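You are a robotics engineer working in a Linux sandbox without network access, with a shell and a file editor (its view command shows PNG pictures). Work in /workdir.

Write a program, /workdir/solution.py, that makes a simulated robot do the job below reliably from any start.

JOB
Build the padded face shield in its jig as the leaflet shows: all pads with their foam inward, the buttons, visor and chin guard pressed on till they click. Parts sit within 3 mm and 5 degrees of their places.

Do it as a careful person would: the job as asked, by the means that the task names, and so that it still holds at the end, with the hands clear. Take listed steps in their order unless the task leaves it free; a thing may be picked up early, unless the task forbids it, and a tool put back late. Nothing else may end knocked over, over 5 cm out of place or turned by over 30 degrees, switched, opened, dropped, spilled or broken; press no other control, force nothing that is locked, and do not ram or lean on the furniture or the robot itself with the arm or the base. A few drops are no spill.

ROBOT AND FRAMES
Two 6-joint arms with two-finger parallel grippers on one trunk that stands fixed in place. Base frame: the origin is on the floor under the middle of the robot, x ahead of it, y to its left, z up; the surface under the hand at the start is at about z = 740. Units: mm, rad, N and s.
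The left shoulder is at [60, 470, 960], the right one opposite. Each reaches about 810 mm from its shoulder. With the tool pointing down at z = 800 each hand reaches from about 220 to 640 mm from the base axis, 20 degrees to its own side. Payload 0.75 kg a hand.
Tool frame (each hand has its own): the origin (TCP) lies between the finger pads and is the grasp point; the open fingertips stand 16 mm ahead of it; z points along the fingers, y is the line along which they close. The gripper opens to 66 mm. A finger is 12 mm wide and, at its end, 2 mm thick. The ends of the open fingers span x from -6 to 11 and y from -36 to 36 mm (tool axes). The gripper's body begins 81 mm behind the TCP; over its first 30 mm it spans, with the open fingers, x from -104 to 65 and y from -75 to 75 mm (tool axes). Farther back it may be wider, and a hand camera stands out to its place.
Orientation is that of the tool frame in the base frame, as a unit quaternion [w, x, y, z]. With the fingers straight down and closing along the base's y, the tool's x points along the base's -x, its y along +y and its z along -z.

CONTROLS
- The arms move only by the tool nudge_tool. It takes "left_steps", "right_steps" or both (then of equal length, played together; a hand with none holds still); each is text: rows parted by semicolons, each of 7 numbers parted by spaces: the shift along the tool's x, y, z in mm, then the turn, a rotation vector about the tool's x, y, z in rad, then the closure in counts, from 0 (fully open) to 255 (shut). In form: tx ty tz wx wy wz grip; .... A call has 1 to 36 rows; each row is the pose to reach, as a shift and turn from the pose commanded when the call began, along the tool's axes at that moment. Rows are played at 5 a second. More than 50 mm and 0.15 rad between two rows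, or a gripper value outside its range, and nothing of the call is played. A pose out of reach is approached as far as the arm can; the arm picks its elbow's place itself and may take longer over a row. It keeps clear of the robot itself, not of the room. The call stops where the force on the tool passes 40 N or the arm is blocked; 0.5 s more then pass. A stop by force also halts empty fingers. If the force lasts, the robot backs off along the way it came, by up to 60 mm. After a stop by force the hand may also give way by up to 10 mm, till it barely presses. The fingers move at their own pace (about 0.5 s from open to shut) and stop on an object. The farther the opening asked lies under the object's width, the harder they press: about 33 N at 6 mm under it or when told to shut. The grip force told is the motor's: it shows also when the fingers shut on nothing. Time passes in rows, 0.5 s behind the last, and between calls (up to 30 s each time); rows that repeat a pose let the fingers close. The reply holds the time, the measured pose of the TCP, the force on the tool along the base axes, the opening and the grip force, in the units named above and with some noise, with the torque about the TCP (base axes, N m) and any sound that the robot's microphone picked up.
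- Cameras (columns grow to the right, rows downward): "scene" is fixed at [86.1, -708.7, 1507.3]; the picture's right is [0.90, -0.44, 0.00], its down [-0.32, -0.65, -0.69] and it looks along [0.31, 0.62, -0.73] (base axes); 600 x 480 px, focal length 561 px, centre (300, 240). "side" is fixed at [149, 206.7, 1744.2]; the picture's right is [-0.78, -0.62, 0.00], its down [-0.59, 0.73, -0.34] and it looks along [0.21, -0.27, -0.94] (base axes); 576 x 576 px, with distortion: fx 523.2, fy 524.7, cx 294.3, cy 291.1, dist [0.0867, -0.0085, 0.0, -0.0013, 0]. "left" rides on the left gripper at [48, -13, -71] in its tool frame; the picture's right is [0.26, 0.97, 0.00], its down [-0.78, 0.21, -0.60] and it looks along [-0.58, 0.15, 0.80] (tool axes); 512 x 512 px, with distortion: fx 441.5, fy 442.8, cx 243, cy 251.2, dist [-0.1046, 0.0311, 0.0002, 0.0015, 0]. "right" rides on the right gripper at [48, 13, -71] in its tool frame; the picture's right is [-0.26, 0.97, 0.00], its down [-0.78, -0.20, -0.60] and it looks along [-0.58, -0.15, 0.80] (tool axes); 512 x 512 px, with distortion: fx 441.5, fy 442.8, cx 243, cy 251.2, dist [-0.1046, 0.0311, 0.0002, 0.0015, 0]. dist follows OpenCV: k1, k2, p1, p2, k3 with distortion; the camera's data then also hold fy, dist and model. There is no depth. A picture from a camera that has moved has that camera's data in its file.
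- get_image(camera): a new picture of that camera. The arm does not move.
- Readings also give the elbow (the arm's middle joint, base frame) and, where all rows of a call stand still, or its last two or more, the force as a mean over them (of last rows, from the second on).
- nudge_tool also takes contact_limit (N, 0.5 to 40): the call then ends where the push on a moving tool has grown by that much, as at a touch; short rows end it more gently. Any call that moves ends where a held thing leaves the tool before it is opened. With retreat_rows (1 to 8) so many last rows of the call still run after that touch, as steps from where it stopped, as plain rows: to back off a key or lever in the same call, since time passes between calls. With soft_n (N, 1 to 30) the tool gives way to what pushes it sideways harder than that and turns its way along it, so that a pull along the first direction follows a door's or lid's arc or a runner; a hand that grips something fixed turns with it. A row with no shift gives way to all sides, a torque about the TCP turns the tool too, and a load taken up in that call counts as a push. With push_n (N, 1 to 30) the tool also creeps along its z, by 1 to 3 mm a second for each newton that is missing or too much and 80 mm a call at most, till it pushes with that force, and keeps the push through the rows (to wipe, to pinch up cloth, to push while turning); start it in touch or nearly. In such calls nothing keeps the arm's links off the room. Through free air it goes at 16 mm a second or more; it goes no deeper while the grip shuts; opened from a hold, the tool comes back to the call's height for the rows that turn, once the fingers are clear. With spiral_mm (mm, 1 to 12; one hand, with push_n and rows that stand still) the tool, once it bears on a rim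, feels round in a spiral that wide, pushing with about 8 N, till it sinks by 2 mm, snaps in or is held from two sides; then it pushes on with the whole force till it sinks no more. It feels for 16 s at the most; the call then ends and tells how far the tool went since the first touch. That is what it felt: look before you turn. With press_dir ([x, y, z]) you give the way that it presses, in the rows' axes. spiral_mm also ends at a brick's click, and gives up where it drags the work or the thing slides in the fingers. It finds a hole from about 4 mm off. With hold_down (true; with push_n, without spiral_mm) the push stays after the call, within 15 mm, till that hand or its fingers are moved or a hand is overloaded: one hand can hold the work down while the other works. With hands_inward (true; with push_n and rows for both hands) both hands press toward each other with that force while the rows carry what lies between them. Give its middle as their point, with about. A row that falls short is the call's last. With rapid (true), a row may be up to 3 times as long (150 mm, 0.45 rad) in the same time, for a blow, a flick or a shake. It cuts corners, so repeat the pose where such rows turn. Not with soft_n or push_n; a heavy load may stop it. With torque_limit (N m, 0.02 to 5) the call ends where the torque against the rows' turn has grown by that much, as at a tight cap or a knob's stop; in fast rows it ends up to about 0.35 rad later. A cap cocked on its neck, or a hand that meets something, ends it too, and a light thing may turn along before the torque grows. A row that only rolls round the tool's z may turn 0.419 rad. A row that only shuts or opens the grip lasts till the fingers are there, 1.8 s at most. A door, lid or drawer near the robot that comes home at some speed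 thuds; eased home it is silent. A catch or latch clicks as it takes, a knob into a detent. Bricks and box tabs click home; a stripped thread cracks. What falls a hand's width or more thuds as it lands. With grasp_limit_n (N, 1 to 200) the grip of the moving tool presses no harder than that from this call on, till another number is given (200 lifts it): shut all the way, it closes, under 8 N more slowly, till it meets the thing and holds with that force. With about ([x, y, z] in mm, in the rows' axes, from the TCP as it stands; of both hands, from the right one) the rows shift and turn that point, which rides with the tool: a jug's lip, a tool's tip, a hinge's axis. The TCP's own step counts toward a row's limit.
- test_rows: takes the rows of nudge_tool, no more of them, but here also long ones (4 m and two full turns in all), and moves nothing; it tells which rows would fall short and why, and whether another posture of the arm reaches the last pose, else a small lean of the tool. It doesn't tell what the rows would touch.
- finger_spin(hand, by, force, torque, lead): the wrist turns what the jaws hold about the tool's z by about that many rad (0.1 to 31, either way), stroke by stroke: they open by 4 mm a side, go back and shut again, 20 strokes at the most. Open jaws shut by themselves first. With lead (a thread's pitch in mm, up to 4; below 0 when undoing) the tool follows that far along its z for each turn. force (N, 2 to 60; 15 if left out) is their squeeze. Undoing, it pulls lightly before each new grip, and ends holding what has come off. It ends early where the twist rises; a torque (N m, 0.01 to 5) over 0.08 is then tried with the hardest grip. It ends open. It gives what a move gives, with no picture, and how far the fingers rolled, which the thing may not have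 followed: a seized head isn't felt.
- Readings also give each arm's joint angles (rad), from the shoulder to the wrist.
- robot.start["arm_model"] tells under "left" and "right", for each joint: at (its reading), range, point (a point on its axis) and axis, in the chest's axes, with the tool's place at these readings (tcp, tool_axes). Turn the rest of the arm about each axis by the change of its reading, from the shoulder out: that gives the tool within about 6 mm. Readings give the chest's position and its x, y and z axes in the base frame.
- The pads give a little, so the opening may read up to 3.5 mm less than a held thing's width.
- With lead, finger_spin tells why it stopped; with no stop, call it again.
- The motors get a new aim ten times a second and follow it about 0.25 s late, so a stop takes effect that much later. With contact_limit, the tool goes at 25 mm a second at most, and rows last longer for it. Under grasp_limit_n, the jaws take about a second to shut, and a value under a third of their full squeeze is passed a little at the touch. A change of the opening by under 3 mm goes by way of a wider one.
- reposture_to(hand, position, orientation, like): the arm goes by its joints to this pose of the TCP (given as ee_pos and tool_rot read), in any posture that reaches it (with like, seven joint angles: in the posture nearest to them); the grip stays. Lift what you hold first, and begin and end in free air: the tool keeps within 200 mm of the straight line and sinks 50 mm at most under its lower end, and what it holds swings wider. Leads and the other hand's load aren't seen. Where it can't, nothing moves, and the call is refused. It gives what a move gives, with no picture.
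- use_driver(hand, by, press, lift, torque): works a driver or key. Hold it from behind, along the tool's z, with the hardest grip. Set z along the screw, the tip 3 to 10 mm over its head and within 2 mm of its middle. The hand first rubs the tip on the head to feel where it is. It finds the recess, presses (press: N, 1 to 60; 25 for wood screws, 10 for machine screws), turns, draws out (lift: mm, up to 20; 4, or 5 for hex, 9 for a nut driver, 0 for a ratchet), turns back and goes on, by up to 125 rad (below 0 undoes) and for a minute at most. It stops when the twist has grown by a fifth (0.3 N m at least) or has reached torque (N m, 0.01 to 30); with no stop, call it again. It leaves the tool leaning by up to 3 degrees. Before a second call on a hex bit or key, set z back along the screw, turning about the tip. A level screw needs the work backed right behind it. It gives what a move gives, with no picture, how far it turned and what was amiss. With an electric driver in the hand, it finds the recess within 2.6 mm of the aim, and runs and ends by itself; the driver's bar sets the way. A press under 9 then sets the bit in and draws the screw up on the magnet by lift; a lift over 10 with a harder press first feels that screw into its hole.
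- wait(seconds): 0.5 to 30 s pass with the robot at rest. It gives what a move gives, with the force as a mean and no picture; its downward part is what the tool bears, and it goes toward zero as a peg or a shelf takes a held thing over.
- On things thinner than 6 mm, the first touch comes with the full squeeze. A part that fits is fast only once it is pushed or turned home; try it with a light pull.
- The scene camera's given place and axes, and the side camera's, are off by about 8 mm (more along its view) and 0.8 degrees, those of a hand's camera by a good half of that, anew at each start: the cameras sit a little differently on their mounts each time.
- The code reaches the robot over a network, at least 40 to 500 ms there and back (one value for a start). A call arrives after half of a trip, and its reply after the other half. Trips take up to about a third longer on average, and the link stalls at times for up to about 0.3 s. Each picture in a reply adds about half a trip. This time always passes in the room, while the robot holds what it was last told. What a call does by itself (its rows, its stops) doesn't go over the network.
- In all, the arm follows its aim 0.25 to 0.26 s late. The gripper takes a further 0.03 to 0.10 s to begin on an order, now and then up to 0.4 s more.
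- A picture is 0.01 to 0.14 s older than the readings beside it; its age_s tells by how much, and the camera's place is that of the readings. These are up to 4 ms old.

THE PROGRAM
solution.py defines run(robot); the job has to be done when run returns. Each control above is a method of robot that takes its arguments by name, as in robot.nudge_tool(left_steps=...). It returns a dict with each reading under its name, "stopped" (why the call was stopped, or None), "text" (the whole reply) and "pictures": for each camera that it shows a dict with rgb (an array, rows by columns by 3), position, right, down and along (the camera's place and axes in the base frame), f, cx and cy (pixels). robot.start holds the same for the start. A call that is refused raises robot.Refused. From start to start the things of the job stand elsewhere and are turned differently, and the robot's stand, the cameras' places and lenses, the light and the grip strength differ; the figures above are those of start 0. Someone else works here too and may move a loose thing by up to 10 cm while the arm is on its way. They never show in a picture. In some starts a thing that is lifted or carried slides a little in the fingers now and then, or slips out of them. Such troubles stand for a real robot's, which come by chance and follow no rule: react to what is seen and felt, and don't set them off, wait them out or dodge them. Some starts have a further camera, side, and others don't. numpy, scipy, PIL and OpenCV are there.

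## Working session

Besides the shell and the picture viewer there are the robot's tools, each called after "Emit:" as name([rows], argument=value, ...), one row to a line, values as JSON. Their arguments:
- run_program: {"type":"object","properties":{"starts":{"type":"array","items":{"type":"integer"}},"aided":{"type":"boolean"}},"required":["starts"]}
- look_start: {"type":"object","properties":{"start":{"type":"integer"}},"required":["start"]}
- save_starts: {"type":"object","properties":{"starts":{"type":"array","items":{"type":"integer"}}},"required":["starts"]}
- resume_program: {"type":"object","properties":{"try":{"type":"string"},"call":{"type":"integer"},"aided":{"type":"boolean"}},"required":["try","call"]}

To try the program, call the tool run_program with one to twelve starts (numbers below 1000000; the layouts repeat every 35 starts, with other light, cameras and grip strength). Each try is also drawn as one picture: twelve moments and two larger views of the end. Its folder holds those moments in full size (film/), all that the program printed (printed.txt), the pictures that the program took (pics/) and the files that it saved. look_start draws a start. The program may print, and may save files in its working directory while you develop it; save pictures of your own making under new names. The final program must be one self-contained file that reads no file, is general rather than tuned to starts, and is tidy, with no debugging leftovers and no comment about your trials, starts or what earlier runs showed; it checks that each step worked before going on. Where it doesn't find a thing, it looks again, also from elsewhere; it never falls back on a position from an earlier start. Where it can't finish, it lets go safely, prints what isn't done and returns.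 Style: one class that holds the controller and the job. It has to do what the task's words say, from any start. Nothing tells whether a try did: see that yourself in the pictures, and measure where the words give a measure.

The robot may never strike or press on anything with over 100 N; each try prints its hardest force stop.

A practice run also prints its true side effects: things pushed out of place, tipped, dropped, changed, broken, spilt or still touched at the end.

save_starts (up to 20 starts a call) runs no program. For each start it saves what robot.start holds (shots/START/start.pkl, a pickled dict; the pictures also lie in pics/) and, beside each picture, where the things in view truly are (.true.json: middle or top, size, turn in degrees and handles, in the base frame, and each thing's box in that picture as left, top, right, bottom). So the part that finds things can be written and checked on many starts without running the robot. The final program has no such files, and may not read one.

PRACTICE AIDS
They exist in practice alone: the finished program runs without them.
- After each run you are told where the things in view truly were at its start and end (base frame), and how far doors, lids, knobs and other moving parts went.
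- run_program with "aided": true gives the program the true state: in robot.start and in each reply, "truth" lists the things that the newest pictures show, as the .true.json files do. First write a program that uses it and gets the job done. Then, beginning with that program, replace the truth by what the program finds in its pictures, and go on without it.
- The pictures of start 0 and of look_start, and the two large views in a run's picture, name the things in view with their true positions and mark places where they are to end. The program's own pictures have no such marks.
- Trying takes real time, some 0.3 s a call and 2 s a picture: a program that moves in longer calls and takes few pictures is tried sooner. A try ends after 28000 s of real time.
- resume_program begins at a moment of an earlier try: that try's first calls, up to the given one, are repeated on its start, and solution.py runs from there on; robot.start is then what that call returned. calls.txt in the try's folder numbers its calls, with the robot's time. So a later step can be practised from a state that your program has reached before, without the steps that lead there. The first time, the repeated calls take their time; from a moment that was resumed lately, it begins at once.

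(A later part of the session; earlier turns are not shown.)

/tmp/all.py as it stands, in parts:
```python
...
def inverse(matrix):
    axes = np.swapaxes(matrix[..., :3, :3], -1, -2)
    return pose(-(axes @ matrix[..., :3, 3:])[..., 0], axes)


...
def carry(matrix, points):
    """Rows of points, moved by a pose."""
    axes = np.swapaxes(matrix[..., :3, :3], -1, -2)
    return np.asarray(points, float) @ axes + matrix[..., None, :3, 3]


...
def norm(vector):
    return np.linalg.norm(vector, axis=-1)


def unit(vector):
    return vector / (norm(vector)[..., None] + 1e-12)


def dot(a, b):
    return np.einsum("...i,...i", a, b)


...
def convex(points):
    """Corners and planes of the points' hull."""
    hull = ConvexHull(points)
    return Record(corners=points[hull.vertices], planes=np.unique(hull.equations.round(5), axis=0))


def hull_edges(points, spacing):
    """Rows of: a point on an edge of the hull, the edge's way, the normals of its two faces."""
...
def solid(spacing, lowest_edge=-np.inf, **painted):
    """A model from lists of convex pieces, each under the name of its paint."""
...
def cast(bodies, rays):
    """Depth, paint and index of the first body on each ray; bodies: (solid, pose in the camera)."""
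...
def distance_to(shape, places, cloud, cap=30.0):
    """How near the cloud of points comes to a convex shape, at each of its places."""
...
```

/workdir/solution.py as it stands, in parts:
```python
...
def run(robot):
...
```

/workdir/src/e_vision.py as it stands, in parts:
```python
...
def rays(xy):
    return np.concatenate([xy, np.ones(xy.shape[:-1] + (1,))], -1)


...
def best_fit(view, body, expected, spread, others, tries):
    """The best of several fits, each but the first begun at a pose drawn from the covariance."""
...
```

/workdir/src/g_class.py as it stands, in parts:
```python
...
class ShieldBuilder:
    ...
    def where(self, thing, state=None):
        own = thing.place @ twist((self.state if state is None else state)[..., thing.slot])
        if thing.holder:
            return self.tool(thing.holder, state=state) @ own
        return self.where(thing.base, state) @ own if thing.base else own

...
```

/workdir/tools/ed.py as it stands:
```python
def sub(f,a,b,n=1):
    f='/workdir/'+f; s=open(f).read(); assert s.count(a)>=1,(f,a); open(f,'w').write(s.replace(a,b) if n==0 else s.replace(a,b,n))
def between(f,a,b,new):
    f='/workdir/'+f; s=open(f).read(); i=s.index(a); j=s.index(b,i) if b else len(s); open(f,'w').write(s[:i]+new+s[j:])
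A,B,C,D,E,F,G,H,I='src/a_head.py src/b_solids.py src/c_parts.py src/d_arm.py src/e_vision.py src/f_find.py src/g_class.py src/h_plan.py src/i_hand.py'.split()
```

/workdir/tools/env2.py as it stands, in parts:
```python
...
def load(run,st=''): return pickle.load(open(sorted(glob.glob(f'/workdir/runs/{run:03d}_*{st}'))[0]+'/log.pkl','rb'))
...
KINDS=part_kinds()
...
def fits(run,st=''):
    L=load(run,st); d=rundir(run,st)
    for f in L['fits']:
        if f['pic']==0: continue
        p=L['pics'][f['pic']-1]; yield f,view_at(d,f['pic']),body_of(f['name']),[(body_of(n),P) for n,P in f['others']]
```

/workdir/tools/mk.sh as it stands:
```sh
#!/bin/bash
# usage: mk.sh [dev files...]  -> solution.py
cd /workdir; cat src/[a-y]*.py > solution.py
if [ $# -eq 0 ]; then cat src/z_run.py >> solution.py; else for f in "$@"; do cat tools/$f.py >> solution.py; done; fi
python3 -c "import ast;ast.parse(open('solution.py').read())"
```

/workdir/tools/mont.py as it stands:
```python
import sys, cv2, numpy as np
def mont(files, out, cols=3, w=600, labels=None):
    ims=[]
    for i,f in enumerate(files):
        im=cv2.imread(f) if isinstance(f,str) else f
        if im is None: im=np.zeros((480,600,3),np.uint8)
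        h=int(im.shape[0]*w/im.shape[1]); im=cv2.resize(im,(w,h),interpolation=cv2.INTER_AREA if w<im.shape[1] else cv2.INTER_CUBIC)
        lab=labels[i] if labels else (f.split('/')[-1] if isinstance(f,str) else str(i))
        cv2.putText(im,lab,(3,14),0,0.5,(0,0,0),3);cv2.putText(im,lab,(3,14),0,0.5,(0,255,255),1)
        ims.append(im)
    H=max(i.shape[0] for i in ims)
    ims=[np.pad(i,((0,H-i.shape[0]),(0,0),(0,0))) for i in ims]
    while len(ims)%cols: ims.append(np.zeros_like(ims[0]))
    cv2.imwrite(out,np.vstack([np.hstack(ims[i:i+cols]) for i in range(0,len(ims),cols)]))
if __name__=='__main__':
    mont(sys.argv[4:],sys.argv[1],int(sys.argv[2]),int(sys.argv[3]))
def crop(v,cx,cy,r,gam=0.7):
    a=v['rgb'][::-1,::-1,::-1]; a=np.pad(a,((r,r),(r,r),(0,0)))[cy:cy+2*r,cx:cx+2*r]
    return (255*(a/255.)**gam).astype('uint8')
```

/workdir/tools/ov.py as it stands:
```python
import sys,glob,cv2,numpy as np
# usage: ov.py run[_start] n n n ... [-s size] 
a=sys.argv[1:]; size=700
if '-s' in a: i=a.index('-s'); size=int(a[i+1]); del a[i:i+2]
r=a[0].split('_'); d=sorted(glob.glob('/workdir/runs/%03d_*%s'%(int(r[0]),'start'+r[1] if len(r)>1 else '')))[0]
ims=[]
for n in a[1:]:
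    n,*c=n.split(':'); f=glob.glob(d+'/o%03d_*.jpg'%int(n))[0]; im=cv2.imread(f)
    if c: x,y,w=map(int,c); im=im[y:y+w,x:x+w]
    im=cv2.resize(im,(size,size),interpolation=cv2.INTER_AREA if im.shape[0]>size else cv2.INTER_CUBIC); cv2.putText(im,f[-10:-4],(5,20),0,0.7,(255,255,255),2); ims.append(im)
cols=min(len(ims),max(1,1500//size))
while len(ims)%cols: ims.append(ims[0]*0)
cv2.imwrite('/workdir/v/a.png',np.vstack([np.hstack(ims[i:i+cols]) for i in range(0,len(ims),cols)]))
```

```bash
cd /workdir; cat > /tmp/t3.py <<'E'
exec(open('/workdir/tools/env2.py').read())
import cProfile,pstats
F=[x for x in fits(21) if x[0]['pic'] in (19,57,60,5,8)]
def go():
    for f,view,body,others in F: best_fit(view,body,f['expected'],f['spread'],others,1)
print(len(F)); cProfile.run('go()','/tmp/p'); pstats.Stats('/tmp/p').sort_stats('tottime').print_stats(8)
for k,v in KINDS.items(): print(k,v.solid.planes.shape,len(v.solid.points),len(v.solid.cloud),v.solid.hull.planes.shape)
E
python3 /tmp/t3.py | cut -c1-150; OMP_NUM_THREADS=1 OPENBLAS_NUM_THREADS=1 python3 /tmp/t3.py | head -5
```

```text
21
Wed Dec 23 19:21:21 2026    /tmp/p

         188281 function calls (187944 primitive calls) in 5.715 seconds

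   Ordered by: internal time
   List reduced from 210 to 8 due to restriction <8>

   ncalls  tottime  percall  cumtime  percall filename:lineno(function)
       88    2.519    0.029    5.129    0.058 /tmp/all.py:182(cast)
     6326    1.330    0.000    1.330    0.000 {method 'reduce' of 'numpy.ufunc' objects}
     3612    0.823    0.000    0.823    0.000 {built-in method numpy._core._multiarray_umath.c_einsum}
     3080    0.234    0.000    0.234    0.000 {method 'nonzero' of 'numpy.ndarray' objects}
     1584    0.067    0.000    0.277    0.000 /tmp/all.py:87(unit)
       88    0.065    0.001    5.331    0.061 /tmp/all.py:554(outline)
      177    0.038    0.000    0.044    0.000 /tmp/all.py:527(pixels)


jig (8, 26, 4) 1527 1767 (45, 4)
frame (57, 62, 4) 6164 2071 (104, 4)
strap (7, 26, 4) 1728 792 (62, 4)
button (1, 82, 4) 640 456 (82, 4)
wide pad (4, 26, 4) 896 584 (39, 4)
temple pad (4, 26, 4) 800 504 (35, 4)
visor (30, 6, 4) 6960 1974 (35, 4)
chin guard (6, 6, 4) 732 422 (11, 4)
21
Wed Dec 23 19:21:29 2026    /tmp/p

         188281 function calls (187944 primitive calls) in 5.090 seconds
```

```bash
cd /workdir; python3 - <<'X'
exec(open('/workdir/tools/ed.py').read())
between(B,'def convex(','def hull_edges(','''def convex(points):
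    """Corners and planes of the points' hull, the plane of the largest face first."""
    hull = ConvexHull(points)
    a, b, c = points[hull.simplices.T]
    planes, face = np.unique(hull.equations.round(5), axis=0, return_inverse=True)
    areas = np.bincount(face.ravel(), norm(np.cross(b - a, c - a)))
    return Record(corners=points[hull.vertices], planes=planes[np.argsort(-areas)])


''')
between(B,'def cast(','def distance_to(','''def cast(bodies, rays):
    """Depth, paint and index of the first body on each ray; bodies: (solid, pose in the camera)."""
    depth, ways = np.full(len(rays), np.inf), unit(rays)
    paint, owner = np.zeros(len(rays), int), np.full(len(rays), -1)
    for index, (body, place) in enumerate(bodies):
        middles = carry(place, body.middles)
        ray, piece = np.nonzero(ways @ middles.T > np.sqrt(np.maximum(
            dot(middles, middles) - body.radii ** 2, 0)) - 1e3 * (norm(middles) < body.radii))
        planes = (body.planes @ inverse(place)).astype("f4").T
        for some in (planes[:, :6], planes):
            (x, y, z, outside), (u, v, w) = some[:, :, piece], rays[ray].astype("f4").T
            slope = x * u + y * v + z * w
            crossing = -outside / np.where(slope == 0, 1e-9, slope)
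            enter = np.where(slope < 0, crossing, 0).max(0)
            hits = enter < np.minimum(np.where(slope < 0, np.inf, crossing).min(0), depth[ray])
            ray, piece, enter = ray[hits], piece[hits], enter[hits]
        order = np.argsort(-enter)
        depth[ray[order]], paint[ray[order]], owner[ray] = enter[order], body.paints[piece[order]], index
    return depth, paint, owner


''')
X
python3 /tmp/t3.py | cut -c1-150 | head -16
```

```text
21
Wed Dec 23 19:21:53 2026    /tmp/p

         184673 function calls (184336 primitive calls) in 2.811 seconds

   Ordered by: internal time
   List reduced from 210 to 8 due to restriction <8>

   ncalls  tottime  percall  cumtime  percall filename:lineno(function)
       88    1.253    0.014    2.416    0.027 /tmp/all.py:185(cast)
     9406    0.856    0.000    0.856    0.000 {method 'reduce' of 'numpy.ufunc' objects}
     1584    0.186    0.000    0.186    0.000 {method 'nonzero' of 'numpy.ndarray' objects}
       88    0.047    0.001    2.559    0.029 /tmp/all.py:555(outline)
     2116    0.035    0.000    0.035    0.000 {built-in method numpy._core._multiarray_umath.c_einsum}
       96    0.026    0.000    0.026    0.000 {remap}
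       82    0.025    0.000    0.107    0.001 /tmp/all.py:599(find_edges)
```

```bash
cd /workdir; python3 - <<'X'
exec(open('/workdir/tools/ed.py').read())
sub(B,'some[:, :, piece], rays[ray].astype("f4").T','some.take(piece, 2), rays.T.astype("f4").take(ray, 1)')
sub(B,'for some in (planes[:, :6], planes):','for some in (planes[:, :6], planes) if len(ray) else ():')
sub(B,'''            ray, piece, enter = ray[hits], piece[hits], enter[hits]
        order = np.argsort(-enter)
        depth[ray[order]], paint[ray[order]], owner[ray] = enter[order], body.paints[piece[order]], index
''','''            hits = np.flatnonzero(hits)[np.argsort(-enter[hits])]
            ray, piece, enter = ray[hits], piece[hits], enter[hits]
        if len(ray):
            depth[ray], paint[ray], owner[ray] = enter, body.paints[piece], index
''')
X
python3 /tmp/t3.py | cut -c1-150 | head -16; tools/mk.sh dev x4; grep -n "" runs/021_start2/calls.txt | sed -n 52,60p | cut -c1-120
```

```text
21
Wed Dec 23 19:22:09 2026    /tmp/p

         171957 function calls (171620 primitive calls) in 1.650 seconds

   Ordered by: internal time
   List reduced from 211 to 8 due to restriction <8>

   ncalls  tottime  percall  cumtime  percall filename:lineno(function)
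       88    0.636    0.007    1.282    0.015 /tmp/all.py:185(cast)
     1496    0.296    0.000    0.296    0.000 {method 'take' of 'numpy.ndarray' objects}
     2332    0.184    0.000    0.184    0.000 {method 'nonzero' of 'numpy.ndarray' objects}
     4918    0.074    0.000    0.074    0.000 {method 'reduce' of 'numpy.ufunc' objects}
       88    0.044    0.001    1.415    0.016 /tmp/all.py:556(outline)
     2116    0.032    0.000    0.032    0.000 {built-in method numpy._core._multiarray_umath.c_einsum}
       96    0.026    0.000    0.026    0.000 {remap}
52:52 66.2 s nudge_tool
53:53 67.7 s nudge_tool
54:54 69.0 s nudge_tool
55:55 69.2 s get_image
56:56 70.1 s get_image
57:57 74.1 s nudge_tool
58:58 76.8 s nudge_tool
59:59 77.0 s get_image
60:60 78.6 s nudge_tool
```

Emit:
resume_program(try="021_start2", call=56, aided=true)

```text
start 2: the program ran to its end; ended at 445 s after 295 calls; force stops 0; side effects: none; picture: runs/022_start2/film.png
truly, at the start (base frame, mm): shield frame middle [361.0, 318.0, 753.0], turned -173.0 degrees; back strap middle [602.0, 263.0, 747.0], turned -157.0 degrees; wide pad middle [393.0, -267.0, 749.0], turned 103.0 degrees; wide pad middle [546.0, -312.0, 749.0], turned -154.0 degrees; wide pad middle [434.0, -364.0, 749.0], turned 175.0 degrees; wide pad middle [320.0, -200.0, 749.0], turned 105.0 degrees; temple pad middle [416.0, -134.0, 749.0], turned -134.0 degrees; temple pad middle [352.0, -360.0, 749.0], turned 53.0 degrees; strap button middle [250.0, -16.0, 746.0], turned 155.0 degrees; strap button middle [466.0, -140.0, 746.0], turned 55.0 degrees; shield visor middle [668.0, -247.0, 820.0], turned -83.0 degrees; chin guard middle [630.0, -50.0, 747.0], turned -117.0 degrees; clip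 packet middle [410.0, -530.0, 751.0], turned -95.0 degrees; ear saver bundle middle [320.0, -580.0, 750.0], turned -86.0 degrees; pad packet middle [510.0, -590.0, 751.0], turned -95.0 degrees
truly, at the end (base frame, mm): shield frame middle [476.0, 29.0, 761.0], turned -91.0 degrees; back strap middle [602.0, 263.0, 747.0], turned -157.0 degrees; wide pad middle [393.0, -267.0, 749.0], turned 103.0 degrees; wide pad middle [546.0, -312.0, 749.0], turned -154.0 degrees; wide pad middle [434.0, -364.0, 749.0], turned 175.0 degrees; wide pad middle [320.0, -200.0, 749.0], turned 105.0 degrees; temple pad middle [416.0, -134.0, 749.0], turned -134.0 degrees; temple pad middle [352.0, -360.0, 749.0], turned 53.0 degrees; strap button middle [250.0, -16.0, 746.0], turned 155.0 degrees; strap button middle [466.0, -140.0, 746.0], turned 55.0 degrees; shield visor middle [578.0, 6.0, 796.0], turned -94.0 degrees; chin guard middle [632.0, -49.0, 747.0], turned -120.0 degrees; leaflet middle [805.0, 133.0, 873.0], turned -88.0 degrees
2 [-0.45 -0.24 -1.24]
 pic o052_r #278 (548.4 -44.2 938.6 | 2.5 35.1 yaw -132.9) gap 0.0
     chin guard BAD share 0.15 n 6 surprise 10.7 [-1.   1.6  8.5] [ 6.9 -4.6  1.5]
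     visor BAD share 0.11 n 4 surprise 1.3 [ 0.7 -0.   1. ] [ 0.5  0.8 -0.4]
   settle 0 calls, left 0.39 [ 0.33 -0.01  0.02]
      gate     #278 (-0.1 0.2 10.1 | -0.2 -0.4 yaw -0.1) sd [3.8 3.7 3.6] [2.7 2.2 1.7] F [3.9 2.9 0.2] gap 0.0
      push 0   #279 (-0.4 -0.4 8.0 | -0.0 -0.5 yaw -0.1) sd [3.7 3.6 3.6] [2.7 2.2 1.7] F [-2.7 -0.9 -0.9] gap 0.0
      push 0   #280 (-1.2 0.4 5.8 | 0.1 -0.3 yaw 0.0) sd [3.7 3.6 3.6] [2.7 2.2 1.7] F [-7.4 -5.5  0.5] gap 0.0
      push 0   #281 (-1.0 -0.8 2.7 | -0.1 -0.3 yaw 0.1) sd [3.7 3.5 3.6] [2.7 2.2 1.7] F [8.9 6.6 1.5] gap 0.0
      push 0   #282 (-0.7 -0.1 -0.2 | 0.0 -0.2 yaw -0.0) sd [3.6 3.5 3.6] [2.7 2.2 1.7] F [-10.5  -8.1  -0.6] gap 0.0
      push 0   #283 (-0.0 -0.1 -3.0 | 0.2 -0.4 yaw 0.0) sd [3.6 3.4 3.6] [2.7 2.2 1.7] F [10.2  7.4  2.5] gap 0.0
      push 0   #284 (-0.2 -0.6 -4.0 | 0.2 -0.4 yaw 0.0) sd [3.5 3.4 3.6] [2.7 2.2 1.7] F [10.8  7.2  1.5] gap 0.0
 pic o053_r #285 (548.3 -43.9 924.2 | 2.6 35.4 yaw -132.9) gap 0.0
     chin guard BAD share 0.18 n 7 surprise 12.3 [-1.7  1.8  8.5] [ 7.  -4.3  2.1]
     visor BAD share 0.12 n 6 surprise 1.0 [0.8 0.1 0.9] [ 0.1  0.4 -0.7]
      pressed  #285 (0.4 0.2 -3.9 | 0.1 -0.5 yaw -0.0) sd [3.5 3.4 3.6] [2.7 2.2 1.7] F [10.8  7.2  1.5] gap 0.0
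 pic o054_r #289 (547.7 -45.2 961.0 | 2.8 35.3 yaw -133.1) gap 9.9
     visor BAD share 0.00 n 0 surprise 7.8 [ 2.3 -0.3  0. ] [ 0.2  1.8 -2. ]
     chin guard BAD share 0.11 n 12 surprise 43.3 [11.7 -2.9 11.7] [ 5.2  3.9 -3.6]
      end      #289 (-0.3 -0.6 -4.1 | 0.2 -0.4 yaw 0.0) sd [1. 1. 2.] [1.1 1.1 1.1]
 pic o055_l #290 (553.6 47.9 1003.6 | -0.1 -52.0 yaw -71.7) gap 66.1
     visor BAD share 0.11 n 11 surprise 3.2 [-1.2 -0.3 -0.1] [1.5 0.7 0.3]
     chin guard BAD share 0.00 n 0 surprise 0.0 [ 0. -0.  0.] [ 0.  0. -0.]
     jig ok  share 0.79 n 139 surprise 1.3 [-0.1 -0.5  0.3] [-0.1  0.  -0. ]
     frame ok  share 0.70 n 220 surprise 1.7 [-0.2  0.1  0. ] [ 0. -0. -0.]
     wide pad ok  share 0.87 n 91 surprise 0.1 [ 0.1  0.  -0.1] [0. 0. 0.]
     wide pad ok  share 1.00 n 48 surprise 0.2 [ 0.1  0.  -0. ] [0. 0. 0.]
     temple pad ok  share 0.94 n 48 surprise 0.2 [ 0. -0. -0.] [0. 0. 0.]
     button ok  share 1.00 n 21 surprise 0.1 [-0. -0.  0.] [-0. -0. -0.]
      end watched #290 (-0.3 -0.6 -4.1 | 0.2 -0.4 yaw 0.0) sd [1. 1. 2.] [1.1 1.1 1.1]
```

```bash
cd /workdir; cat > tools/p.sh <<'E'
#!/bin/bash
# p.sh run[_start] from to : main lines only
d=$(ls -d /workdir/runs/$(printf %03d ${1%%_*})_*${1#*_} 2>/dev/null | head -1); [[ $1 != *_* ]] && d=$(ls -d /workdir/runs/$(printf %03d $1)_* | head -1)
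sed -n "/$2/,/${3:-ZZZZ}/p" $d/printed.txt | cut -c1-170
E
chmod +x tools/p.sh; tools/p.sh 22 "===== visor" "===== chin" | grep -v "^     \(wide\|temple\|button\|strap\|jig\|chin\)" | head -70
```

```text
===== visor right cost 4.744299939920696 call 16
 pic o010_r #19 (667.8 -320.6 935.1 | -0.1 34.8 yaw -134.7) gap 22.3
     visor ok  share 0.94 n 46 surprise 0.9 [ 0.8  0.5 -0.9] [ 0.2  0.2 -0.1]
   settle 2 calls, left 0.86 [-0.77  0.01 -0.02]
   settle 1 calls, left 0.70 [-0.05  0.53 -1.35]
   settle 2 calls, left 0.55 [-0.41  0.09  0.8 ]
 pic o011_r #25 (670.7 -322.3 896.6 | -0.9 34.5 yaw -134.6) gap 22.3
     visor ok  share 0.78 n 62 surprise 1.4 [-0.   0.5 -0.5] [-0.1 -0.1  0.4]
    off [-0.83  0.15 -1.01] [0.98 0.47 0.2 ] gap 0.3
 pic o012_r #28 (670.3 -323.2 927.9 | -1.0 34.2 yaw -134.2) gap 0.3
     visor ok  share 0.91 n 30 surprise 1.4 [0.1 3.3 1.6] [ 1.3  0.1 -0.4]
 pic o013_r #30 (523.1 -44.6 948.0 | -1.0 33.7 yaw -140.1) gap 0.9
     visor BAD share 0.00 n 0 surprise 0.0 [0. 0. 0.] [0. 0. 0.]
   settle 2 calls, left 2.01 [-1.88  0.11  2.27]
      hover    #32 (-1.9 -0.1 28.7 | 0.0 -0.2 yaw -0.3) sd [6.1 4.1 3.5] [1.5 2.4 1.1] F [6.9 6.5 2.1] gap 0.9
 pic o014_l #34 (454.3 75.0 962.7 | -29.6 -20.9 yaw -147.4) gap 66.1
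     frame ok  share 0.81 n 386 surprise 2.9 [-1.5  0.7 -0.2] [ 0.2  0.6 -0.4]
     visor BAD share 0.06 n 12 surprise 1.3 [2.  1.3 1.5] [ 0.8 -0.5 -0.3]
      watched  #34 (-2.1 -0.1 28.4 | 0.0 -0.2 yaw -0.3) sd [6.1 4.1 3.5] [1.5 2.4 1.1] F [5.  5.2 2.1] gap 0.9
 pic o015_l #37 (516.9 163.9 931.7 | 3.5 11.6 yaw 74.9) gap 66.1
     frame ok  share 0.97 n 252 surprise 2.7 [0.5 1.1 0.1] [ 0.3  0.2 -0.1]
     visor BAD share 0.16 n 51 surprise 84.0 [-52.4 -28.6 -22.6] [-11.9  17.5   3.4]
      watched  #37 (-0.5 1.5 27.3 | 0.5 -0.7 yaw -0.4) sd [6.1 4.1 3.5] [1.5 2.4 1.1] F [10.1  9.4  2.2] gap 0.9
   settle 3 calls, left 4.34 [2.32 2.64 8.01]
 pic o016_r #41 (524.6 -46.5 932.3 | -0.8 34.9 yaw -141.8) gap 0.9
     visor BAD share 0.38 n 12 surprise 18.4 [-12.8 -10.8  -8. ] [-4.   4.8  0.3]
   settle 8 calls, left 5.03 [2.95 3.21 8.72]
      gate     #49 (2.9 2.6 25.6 | 1.1 -0.8 yaw -0.8) sd [6.1 4.1 3.5] [1.5 2.4 1.1] F [-4.7 -2.7  7.2] gap 0.9
      push 0   #50 (1.0 1.3 25.2 | 1.1 -0.3 yaw -1.0) sd [6.1 4.1 3.5] [1.5 2.4 1.1] F [13.2 12.8  2.1] gap 0.9
      push 3   #51 (0.6 0.8 24.9 | 0.9 -0.2 yaw -1.0) sd [6.1 4.1 3.5] [1.5 2.4 1.1] F [14.  12.2  4.4] gap 0.9
 pic o017_l #52 (516.1 163.6 933.7 | 3.7 11.9 yaw 74.8) gap 66.1
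     frame ok  share 0.98 n 244 surprise 5.9 [-0.5 -0.2  0.1] [ 0.1  0.1 -0.2]
     visor BAD share 0.09 n 20 surprise 7.8 [2.5 4.  2.1] [ 1.5 -2.6  1.4]
      stuck    #52 (0.8 0.9 25.0 | 0.9 -0.2 yaw -1.0) sd [6.1 4.1 3.5] [1.5 2.4 1.1] F [14.  12.2  4.4] gap 0.9
   settle 2 calls, left 2.58 [-0.88  1.83  2.82]
 pic o018_r #55 (523.4 -46.7 932.4 | -0.4 34.3 yaw -142.0) gap 0.9
     visor BAD share 0.46 n 16 surprise 12.5 [-13.9 -12.4  -8.8] [-4.6  5.3  0.2]
   settle 2 calls, left 3.14 [-1.27  2.64 -0.32]
      hover    #57 (-1.3 2.1 26.1 | 0.9 -0.1 yaw -0.7) sd [7.  5.  4.1] [1.9 2.7 1.1] F [5.6 5.1 1.1] gap 0.9
 pic o019_l #60 (455.5 77.4 962.3 | -29.6 -21.1 yaw -147.2) gap 66.1
     frame ok  share 0.80 n 423 surprise 4.3 [-0.6  0.1 -0.3] [-0.   0.1 -0.6]
     visor BAD share 0.18 n 27 surprise 25.0 [-15.8 -15.7 -11.8] [-6.5  6.1 -0.3]
      watched  #60 (-1.7 2.7 27.2 | 0.8 -0.3 yaw -0.0) sd [7.  5.  4.1] [1.9 2.7 1.1] F [6.8 6.9 0.4] gap 0.9
 pic o020_l #62 (455.1 76.4 964.7 | -29.4 -21.2 yaw -147.0) gap 66.1
     frame ok  share 0.76 n 399 surprise 3.2 [ 0.1 -0.2  0. ] [-0.1 -0.  -0.2]
     visor BAD share 0.19 n 30 surprise 24.8 [-15.9 -15.7 -10.9] [-6.4  6.1 -0.3]
      watched  #62 (-2.1 2.8 27.3 | 0.7 -0.3 yaw 0.2) sd [7.  5.  4.1] [1.9 2.7 1.1] F [ 4.   4.6 -0.1] gap 0.9
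   settle 3 calls, left 4.04 [1.68 2.96 7.7 ]
 pic o021_r #66 (524.7 -46.8 932.1 | -0.6 34.6 yaw -142.0) gap 0.9
     visor BAD share 0.40 n 14 surprise 11.9 [-13.6 -12.   -8.6] [-4.5  5.1  0.2]
   settle 8 calls, left 4.78 [3.1  2.74 7.94]
      gate     #74 (3.0 2.1 24.4 | 0.9 -0.3 yaw -0.9) sd [7.  5.  4.1] [1.9 2.7 1.1] F [-9.6 -9.9  4.3] gap 0.9
      push 0   #75 (1.6 1.1 23.9 | 0.9 0.3 yaw -1.3) sd [7.  5.  4.1] [1.9 2.7 1.1] F [ 4.7  4.7 -0.9] gap 0.9
      push 3   #76 (0.6 0.8 23.5 | 1.0 0.6 yaw -1.4) sd [7.  5.  4.1] [1.9 2.7 1.1] F [3.5 3.1 1.3] gap 0.9
 pic o022_l #77 (455.3 76.0 964.7 | -29.5 -21.1 yaw -147.1) gap 66.1
     frame ok  share 0.79 n 403 surprise 2.3 [-0.   0.2 -0.1] [-0.  -0.  -0.1]
     visor BAD share 0.17 n 29 surprise 11.5 [-14.6 -13.2 -10.1] [-5.3  5.8 -0.3]
      stuck    #77 (0.6 0.8 23.5 | 1.0 0.6 yaw -1.4) sd [7.  5.  4.1] [1.9 2.7 1.1] F [3.5 3.1 1.3] gap 0.9
   settle 2 calls, left 3.20 [-0.84  2.82  2.27]
 pic o023_r #80 (524.2 -46.6 931.9 | -0.1 33.8 yaw -142.6) gap 0.9
     visor BAD share 0.46 n 16 surprise 7.3 [-12.6 -11.2  -8.1] [-4.2  4.8  0.2]
   settle 2 calls, left 2.37 [-1.91  1.32  1.86]
      hover    #82 (-2.0 1.2 28.1 | 0.1 0.1 yaw -0.0) sd [7.8 5.7 4.6] [2.2 3.  1.1] F [-3.6 -3.5 -2.7] gap 0.9
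 pic o024_l #83 (455.2 75.7 964.5 | -29.5 -21.1 yaw -147.2) gap 66.1
     frame ok  share 0.79 n 411 surprise 1.0 [-0. -0. -0.] [-0.  -0.  -0.2]
     visor BAD share 0.17 n 30 surprise 22.9 [ -6.1 -10.6  -7.3] [-4.5  2.4 -0.3]
      watched  #83 (-2.0 1.5 28.1 | 0.1 0.1 yaw 0.1) sd [7.8 5.7 4.6] [2.2 3.  1.1] F [-3.6 -3.5 -2.7] gap 0.9
 pic o025_l #86 (517.8 162.9 930.7 | 3.1 11.7 yaw 75.1) gap 66.1
     frame ok  share 0.96 n 278 surprise 3.7 [0.3 0.4 0.2] [ 0.2  0.2 -0.2]
     visor BAD share 0.11 n 20 surprise 16.3 [3.3 2.8 6.6] [ 2.2 -3.1  0.3]
```

```bash
cd /workdir; rm -f v/a.png; python3 tools/ov.py 22 12 13 14 15 -s 700
```

```text
(no output)
```

View /workdir/v/a.png

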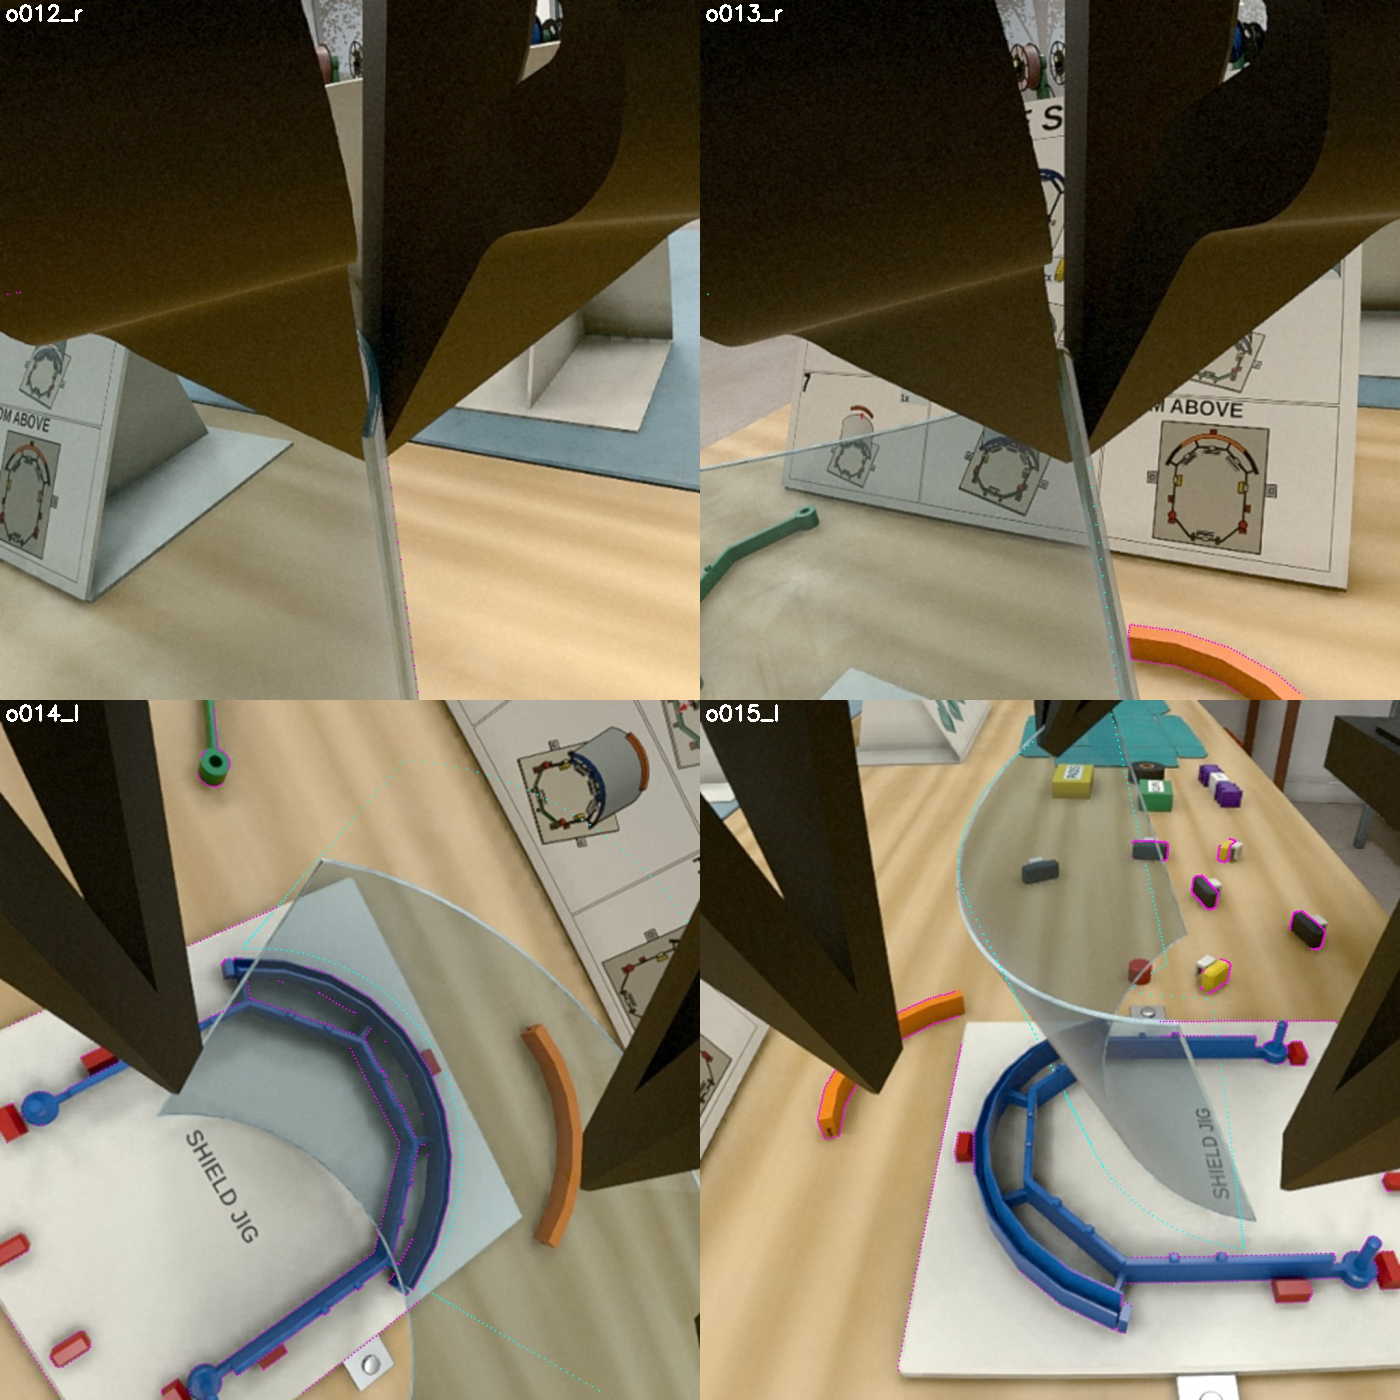

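```bash
cd /workdir; cat > /tmp/t4.py <<'E'
exec(open('/workdir/tools/env2.py').read())
for run,lo,hi in ((22,17,56),(21,58,82),(16,500,530)):
    L=load(run)['log']; print('run',run)
    for n,(k,kw,o) in enumerate(L,1):
        if lo<=n<=hi:
            v=[t for t in o.get('truth',[]) if t['name']=='shield visor']
            if k=='get_image' or n<lo+15: print(n,k,o.get('time_s'),o.get('right_ee_pos'),o.get('right_finger_gap'),o.get('right_grip_force'),o.get('right_contact_force'),[(t['centre'],t['yaw'],t['size']) for t in v] if k=='get_image' else '')
E
python3 /tmp/t4.py | cut -c1-200
```

```text
run 22
17 nudge_tool 106.0 [294.6, -448.8, 1053.5] 65.5 0.0 [5.2, -0.3, 0.1] 
18 nudge_tool 108.9 [665.7, -322.7, 934.3] 22.3 0.0 [-15.1, -2.5, -0.1] 
19 get_image None None None None None [([668.0, -247.0, 820.0], -83.0, [182.0, 64.0, 160.0])]
20 nudge_tool 110.5 [669.5, -324.0, 915.0] 22.3 0.1 [1.4, -1.1, 4.5] 
21 nudge_tool 111.7 [670.0, -323.9, 914.7] 22.3 0.0 [5.3, 0.9, -0.7] 
22 nudge_tool 112.8 [670.8, -323.3, 901.5] 22.3 0.1 [-12.8, -1.4, 1.6] 
23 nudge_tool 113.8 [670.2, -322.7, 895.8] 22.3 0.0 [11.2, 1.9, 1.3] 
24 nudge_tool 114.7 [670.4, -323.6, 895.6] 22.3 0.0 [-9.8, -0.3, -3.9] 
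25 get_image None None None None None [([668.0, -247.0, 820.0], -83.0, [182.0, 64.0, 160.0])]
26 nudge_tool 116.8 [670.9, -324.0, 895.7] 0.3 29.1 [10.1, 0.9, -0.9] 
27 nudge_tool 118.0 [670.1, -324.3, 926.1] 0.3 29.0 [2.9, 0.4, -7.5] 
28 get_image None None None None None [([669.0, -247.0, 851.0], -85.0, [182.0, 64.0, 160.0])]
29 nudge_tool 122.2 [525.2, -50.4, 945.6] 0.9 29.7 [0.9, 0.5, 4.6] 
30 get_image None None None None None [([498.0, 10.0, 851.0], -85.0, [182.0, 64.0, 160.0])]
31 nudge_tool 123.6 [524.9, -53.3, 934.3] 0.9 30.1 [7.5, 6.4, 2.2] 
34 get_image None None None None None [([499.0, 8.0, 840.0], -86.0, [182.0, 64.0, 160.0])]
37 get_image None None None None None [([499.0, 10.0, 839.0], -87.0, [182.0, 64.0, 160.0])]
41 get_image None None None None None [([501.0, 11.0, 838.0], -87.0, [182.0, 64.0, 160.0])]
52 get_image None None None None None [([501.0, 12.0, 838.0], -88.0, [182.0, 64.0, 160.0])]
55 get_image None None None None None [([500.0, 11.0, 838.0], -88.0, [182.0, 64.0, 160.0])]
run 21
58 nudge_tool 76.8 [668.1, -324.4, 932.8] 21.8 0.0 [-15.4, -1.8, 0.2] 
59 get_image None None None None None [([668.0, -247.0, 820.0], -83.0, [182.0, 64.0, 160.0])]
60 nudge_tool 78.6 [672.0, -323.8, 914.5] 21.8 0.1 [-1.4, -0.7, 3.3] 
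61 nudge_tool 79.8 [670.2, -323.5, 901.2] 21.8 0.1 [2.0, -0.8, 3.4] 
62 nudge_tool 80.7 [670.4, -322.7, 901.1] 21.8 0.1 [6.3, 1.7, -0.7] 
63 nudge_tool 81.6 [670.9, -322.8, 901.4] 21.8 0.1 [9.2, 1.2, -0.3] 
64 nudge_tool 82.9 [672.8, -323.5, 895.9] 21.8 0.2 [-3.5, -0.4, 3.6] 
65 nudge_tool 83.9 [671.7, -322.8, 894.1] 21.8 0.1 [5.1, 1.8, -2.0] 
66 get_image None None None None None [([668.0, -247.0, 820.0], -83.0, [182.0, 64.0, 160.0])]
67 nudge_tool 86.1 [671.6, -322.6, 894.3] 0.3 29.9 [10.6, 0.5, 0.6] 
68 nudge_tool 87.3 [671.3, -323.6, 925.1] 0.3 29.9 [3.4, 1.0, -6.7] 
69 get_image None None None None None [([668.0, -247.0, 852.0], -85.0, [182.0, 64.0, 160.0])]
70 nudge_tool 92.3 [524.9, -52.0, 942.9] 0.6 29.7 [0.8, 0.7, 3.7] 
71 get_image None None None None None [([508.0, 15.0, 854.0], -87.0, [182.0, 64.0, 160.0])]
72 nudge_tool 93.9 [527.5, -51.2, 935.7] 0.6 29.9 [-5.5, -5.5, 4.2] 
75 get_image None None None None None [([511.0, 19.0, 847.0], -88.0, [182.0, 64.0, 160.0])]
77 get_image None None None None None [([510.0, 19.0, 847.0], -88.0, [182.0, 64.0, 160.0])]
81 get_image None None None None None [([515.0, 20.0, 847.0], -88.0, [182.0, 64.0, 160.0])]
run 16
500 nudge_tool 584.6 [647.8, -270.6, 918.3] 22.3 0.1 [23.3, 4.7, -0.4] 
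501 nudge_tool 585.9 [671.3, -326.5, 936.3] 22.3 0.0 [22.6, 2.7, -0.6] 
502 get_image None None None None None [([668.0, -247.0, 820.0], -83.0, [182.0, 64.0, 160.0])]
503 nudge_tool 587.7 [670.4, -324.8, 915.8] 22.3 0.1 [20.6, 2.1, -1.0] 
504 nudge_tool 588.5 [670.5, -324.5, 916.2] 22.3 0.0 [7.6, 0.7, -2.9] 
505 nudge_tool 589.4 [670.2, -324.4, 916.8] 22.3 0.1 [7.0, 0.8, -3.0] 
506 nudge_tool 590.5 [671.0, -324.5, 900.6] 22.3 0.1 [-3.6, -1.4, 3.7] 
507 nudge_tool 591.5 [672.2, -324.4, 897.9] 22.3 0.1 [-0.1, -0.8, 4.4] 
508 nudge_tool 592.4 [672.0, -324.2, 895.2] 22.3 0.1 [-1.0, -0.8, 3.5] 
509 get_image None None None None None [([668.0, -247.0, 820.0], -83.0, [182.0, 64.0, 160.0])]
510 nudge_tool 594.7 [671.5, -324.1, 893.5] 0.3 29.2 [8.8, -0.6, 4.9] 
511 nudge_tool 596.0 [672.1, -323.8, 932.7] 0.3 29.3 [3.5, 0.3, -7.0] 
512 get_image None None None None None [([670.0, -247.0, 860.0], -84.0, [182.0, 64.0, 160.0])]
513 nudge_tool 600.4 [526.7, -52.1, 946.5] 0.3 29.8 [0.8, 1.4, 4.4] 
514 get_image None None None None None [([533.0, 31.0, 875.0], -90.0, [182.0, 64.0, 160.0])]
519 get_image None None None None None [([535.0, 32.0, 857.0], -91.0, [182.0, 64.0, 160.0])]
528 get_image None None None None None [([535.0, 32.0, 848.0], -90.0, [182.0, 64.0, 160.0])]
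```

```bash
cd /workdir; awk '/=====/{print; n=0} /^off/{f=1;k=0;print} f&&/^ pic/{k++; getline; if(k<=2) print; else f=0}' runs/016_start2/printed.txt | cut -c1-130; tools/p.sh 21 "===== frame" "===== visor" | grep -v "^     \(wide\|temple\|button\|strap\|chin\)"
```

```text
===== frame left cost 1.8068939422525139 call 16
off [-0.13  0.38 -1.47] [ 0.47 -0.81 -0.16] gap 2.3
     frame ok  share 0.71 n 100 surprise 12.3 [-1.59  1.36  2.71] [ 3.18  3.98 -0.32]
     frame ok  share 0.63 n 83 surprise 4.3 [ 0.15 -0.01 -0.54] [ 0.31 -0.21  0.2 ]
===== strap left cost 1.1684462614130147 call 57
off [-0.25  1.41  0.09] [ 0.76  0.39 -0.23] gap 2.3
     strap ok  share 0.76 n 75 surprise 12.5 [1.08 0.04 2.38] [-0.52 -3.87  0.08]
     strap ok  share 0.72 n 71 surprise 0.5 [ 0.04 -0.03  0.06] [-0.02 -0.25  0.02]
===== button left cost 1.1665793332805348 call 105
off [-0.67 -1.83 -2.46] [-0.    0.34 -0.27] gap 15.9
     button ok  share 0.71 n 34 surprise 0.4 [-0.07  0.04  0.35] [-0.21 -0.57  0.03]
     button ok  share 0.73 n 33 surprise 0.3 [ 0.09 -0.05  0.14] [ 0.07 -0.34  0.02]
===== button right cost 1.1622510074691283 call 146
off [-0.01 -0.48  0.22] [-0.75  0.58  0.87] gap 15.9
     button ok  share 0.60 n 32 surprise 0.3 [-0.03  0.33  0.2 ] [ 0.13  0.15 -0.03]
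     button ok  share 0.65 n 30 surprise 0.5 [-0.06 -0.13  0.18] [-0.27  0.14 -0.05]
===== wide pad left cost inf call 192
off [ 0.07 -0.12  0.83] [-0.74 -0.49  0.24] gap 17.1
     wide pad BAD share 0.48 n 78 surprise 0.5 [0.01 0.21 0.22] [ 0.4  -0.16 -0.56]
     wide pad BAD share 0.49 n 79 surprise 0.5 [-0.13  0.29 -0.  ] [ 0.51  0.45 -0.41]
off [  7.98   0.64 -21.07] [2.15 0.4  0.24] gap 0.0
     wide pad BAD share 0.24 n 23 surprise 11.5 [ 0.92 -0.69 -0.52] [-0.87 -1.92  3.36]
     wide pad BAD share 0.00 n 0 surprise 0.0 [-0.01 -0.    0.01] [0. 0. 0.]
===== wide pad right cost 7.547655796554201 call 263
off [ 0.11  0.83 -0.39] [-0.18 -0.16  0.01] gap 34.8
     wide pad BAD share 0.48 n 61 surprise 0.6 [ 0.01 -0.24  0.53] [-0.17 -0.14 -0.16]
     wide pad ok  share 0.56 n 70 surprise 0.6 [0.03 0.09 0.24] [ 1.21 -0.32 -0.08]
===== wide pad right cost 2.5091235635195113 call 302
off [-0.58 -0.31  0.52] [ 0.16 -0.7  -0.26] gap 17.4
     wide pad ok  share 0.58 n 83 surprise 0.5 [ 0.5   0.22 -0.  ] [ 0.12 -0.32 -0.  ]
     wide pad ok  share 0.60 n 85 surprise 1.1 [-0.43  0.    0.24] [-0.09  0.37 -0.16]
===== wide pad right cost 1.7821097492975637 call 351
off [ 2.3  -0.61  2.19] [-0.34  0.74  0.03] gap 17.1
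     wide pad ok  share 0.67 n 92 surprise 0.7 [-0.46  0.09  0.34] [-0.42  0.36  0.09]
     wide pad ok  share 0.74 n 83 surprise 0.5 [0.01 0.02 0.06] [ 0.13 -0.61  0.05]
===== temple pad left cost inf call 395
off [-0.54  0.45 -0.71] [-0.01  0.27 -0.47] gap 17.1
     temple pad ok  share 0.54 n 67 surprise 3.2 [0.5  0.09 1.08] [ 0.24  0.76 -0.2 ]
     temple pad ok  share 0.54 n 68 surprise 0.5 [-0.02 -0.    0.14] [-0.14 -0.33  0.03]
off [-1.51 -1.97 -0.71] [ 0.02 -0.1   0.42] gap 17.4
     temple pad ok  share 0.51 n 73 surprise 3.8 [-0.04  0.37  1.11] [0.97 0.2  0.5 ]
     temple pad ok  share 0.67 n 74 surprise 1.5 [ 0.15  0.11 -0.32] [ 0.16  0.41 -0.15]
===== temple pad right cost 1.4384851338193179 call 453
off [ 0.27  0.97 -0.24] [-0.44  0.25 -0.32] gap 17.4
     temple pad ok  share 0.64 n 88 surprise 0.7 [0.04 0.53 0.06] [ 0.53  0.08 -0.22]
     temple pad ok  share 0.79 n 88 surprise 0.9 [ 0.03 -0.04  0.2 ] [-0.31 -0.35  0.  ]
===== visor right cost 4.73632175934832 call 498
off [-1.29 -0.82 -0.71] [ 0.7  -0.72 -0.15] gap 0.3
     visor ok  share 0.52 n 33 surprise 3.0 [-3.36  2.02  0.36] [ 0.82  1.65 -0.67]
     visor BAD share 0.33 n 21 surprise 0.1 [-0.09 -0.17 -0.05] [-0.02  0.11 -0.12]
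===== chin guard right cost 6.139744874795368 call 549
off [-3.1  -0.85 -2.81] [0.08 0.71 0.02] gap 6.7
     chin guard ok  share 0.61 n 75 surprise 2.8 [0.1  1.08 0.09] [-0.23 -0.07  0.54]
     chin guard BAD share 0.49 n 60 surprise 0.6 [ 0.1   0.06 -0.12] [-0.    0.18 -0.05]
===== frame left cost 1.8064575160181997 call 16
 pic o007_l #19 (417.8 286.1 800.4 | -0.0 13.9 yaw 52.6) gap 13.9
     frame ok  share 0.88 n 134 surprise 3.4 [ 0.7  1.2 -1.7] [-0.5 -0.3  0.1]
   settle 2 calls, left 0.54 [0.47 0.17 0.77]
   settle 1 calls, left 0.58 [ 0.31  0.47 -0.31]
   settle 1 calls, left 0.98 [-0.61  0.75 -0.3 ]
 pic o008_l #24 (416.2 286.1 760.1 | -0.3 14.3 yaw 52.7) gap 13.9
     frame ok  share 0.83 n 81 surprise 22.9 [-1.6  0.8  2.4] [ 0.3  0.4 -0.3]
     jig ok  share 1.00 n 33 surprise 0.6 [ 0.4 -0.1  0.2] [-0.1 -0.1 -0. ]
    off [ 0.79 -1.63  2.31] [ 0.18 -0.63 -0.24] gap 2.3
 pic o009_l #27 (418.0 285.0 788.6 | 0.1 14.6 yaw 52.7) gap 2.3
     frame ok  share 0.85 n 72 surprise 0.2 [-0.2  0.   0.5] [-0.   0.1 -0.1]
 pic o010_l #30 (512.6 80.1 794.8 | -0.1 14.2 yaw 134.7) gap 2.3
     frame ok  share 0.83 n 68 surprise 0.5 [-0.2  0.1  0.3] [-0.4 -0.2 -0.1]
     jig ok  share 1.00 n 47 surprise 0.3 [-0.1  0.5 -0.5] [0.1 0.  0. ]
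   settle 2 calls, left 0.69 [-0.33  0.5  -0.34]
      hover    #32 (-0.3 0.5 19.2 | 0.0 -0.7 yaw -0.1) sd [0.8 0.5 0.9] [0.2 0.3 0.2] F [10.5 -7.4 -2.4] gap 2.3
   settle 3 calls, left 0.76 [-0.    0.53 -1.44]
 pic o011_l #36 (516.4 81.3 775.4 | 0.7 14.9 yaw 135.0) gap 2.3
     frame ok  share 0.85 n 70 surprise 2.1 [-0.   0.1 -0.1] [-0.   0.1 -0. ]
     jig ok  share 1.00 n 30 surprise 0.2 [ 0.  -0.1  0.1] [ 0. -0. -0.]
   settle 8 calls, left 0.97 [-0.24  0.84 -0.8 ]
      gate     #44 (-0.2 0.8 8.7 | -0.1 -0.6 yaw -0.1) sd [0.7 0.4 0.8] [0.2 0.3 0.2] F [ 2.2 -0.5 -2.2] gap 2.3
      push 0   #45 (0.2 -0.4 6.6 | -0.4 -0.8 yaw -0.0) sd [0.7 0.4 0.8] [0.2 0.3 0.2] F [-3.   2.1  3. ] gap 2.3
      push 0   #46 (-0.7 0.0 4.2 | -0.3 -0.7 yaw 0.0) sd [0.7 0.4 0.8] [0.2 0.3 0.2] F [-4.6  3.6  3.7] gap 2.3
      push 0   #47 (-0.3 0.8 2.9 | 0.0 -0.8 yaw 0.1) sd [0.8 0.4 0.8] [0.2 0.3 0.2] F [-0.2  0.3 -2.4] gap 2.3
      push 0   #48 (1.2 -1.0 0.2 | 0.3 -0.4 yaw 0.1) sd [0.8 0.5 0.9] [0.2 0.3 0.2] F [-13.6  12.2   4.9] gap 2.3
      push 0   #49 (1.3 -0.9 0.2 | 0.3 -0.4 yaw 0.1) sd [0.8 0.5 0.9] [0.2 0.3 0.2] F [10.3 -8.8  1.9] gap 2.3
      push 3   #50 (1.2 -0.9 0.0 | 0.3 -0.6 yaw -0.0) sd [0.8 0.5 0.9] [0.2 0.3 0.2] F [11.4 -9.5  4.6] gap 2.3
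 pic o012_l #51 (517.5 80.0 766.5 | 0.8 14.6 yaw 135.0) gap 2.3
     frame ok  share 0.76 n 63 surprise 13.9 [0.  0.2 0. ] [-0.1  0.2 -0.1]
     jig ok  share 1.00 n 16 surprise 0.0 [-0.   0.  -0.1] [ 0. -0. -0.]
      pressed  #51 (0.4 -0.3 0.1 | 0.1 -0.5 yaw -0.1) sd [0.7 0.5 0.7] [0.2 0.3 0.2] F [11.4 -9.5  4.6] gap 2.3
 pic o013_l #55 (519.4 79.5 804.3 | 1.1 14.6 yaw 134.9) gap 11.3
     jig ok  share 0.99 n 71 surprise 0.5 [-0.1  0.4 -0.1] [ 0.  0. -0.]
     frame ok  share 0.87 n 76 surprise 1.3 [ 0.6 -0.4 -1.5] [-0.7  0.3  0.1]
      end      #55 (1.5 -1.2 -1.1 | -0.5 -0.2 yaw 0.1) sd [0.4 0.3 0.9] [0.3 0.4 0.2]
 pic o014_r #56 (301.7 -450.3 1050.8 | 0.1 0.4 yaw -180.0) gap 66.1
     visor ok  share 0.75 n 88 surprise 1.6 [ 0.2 -1.2  1.8] [ 0.  -0.3 -0.1]
      end watched #56 (1.5 -1.2 -1.1 | -0.5 -0.2 yaw 0.1) sd [0.4 0.3 0.9] [0.3 0.4 0.2]
===== visor right cost 4.735670583158882 call 56
```

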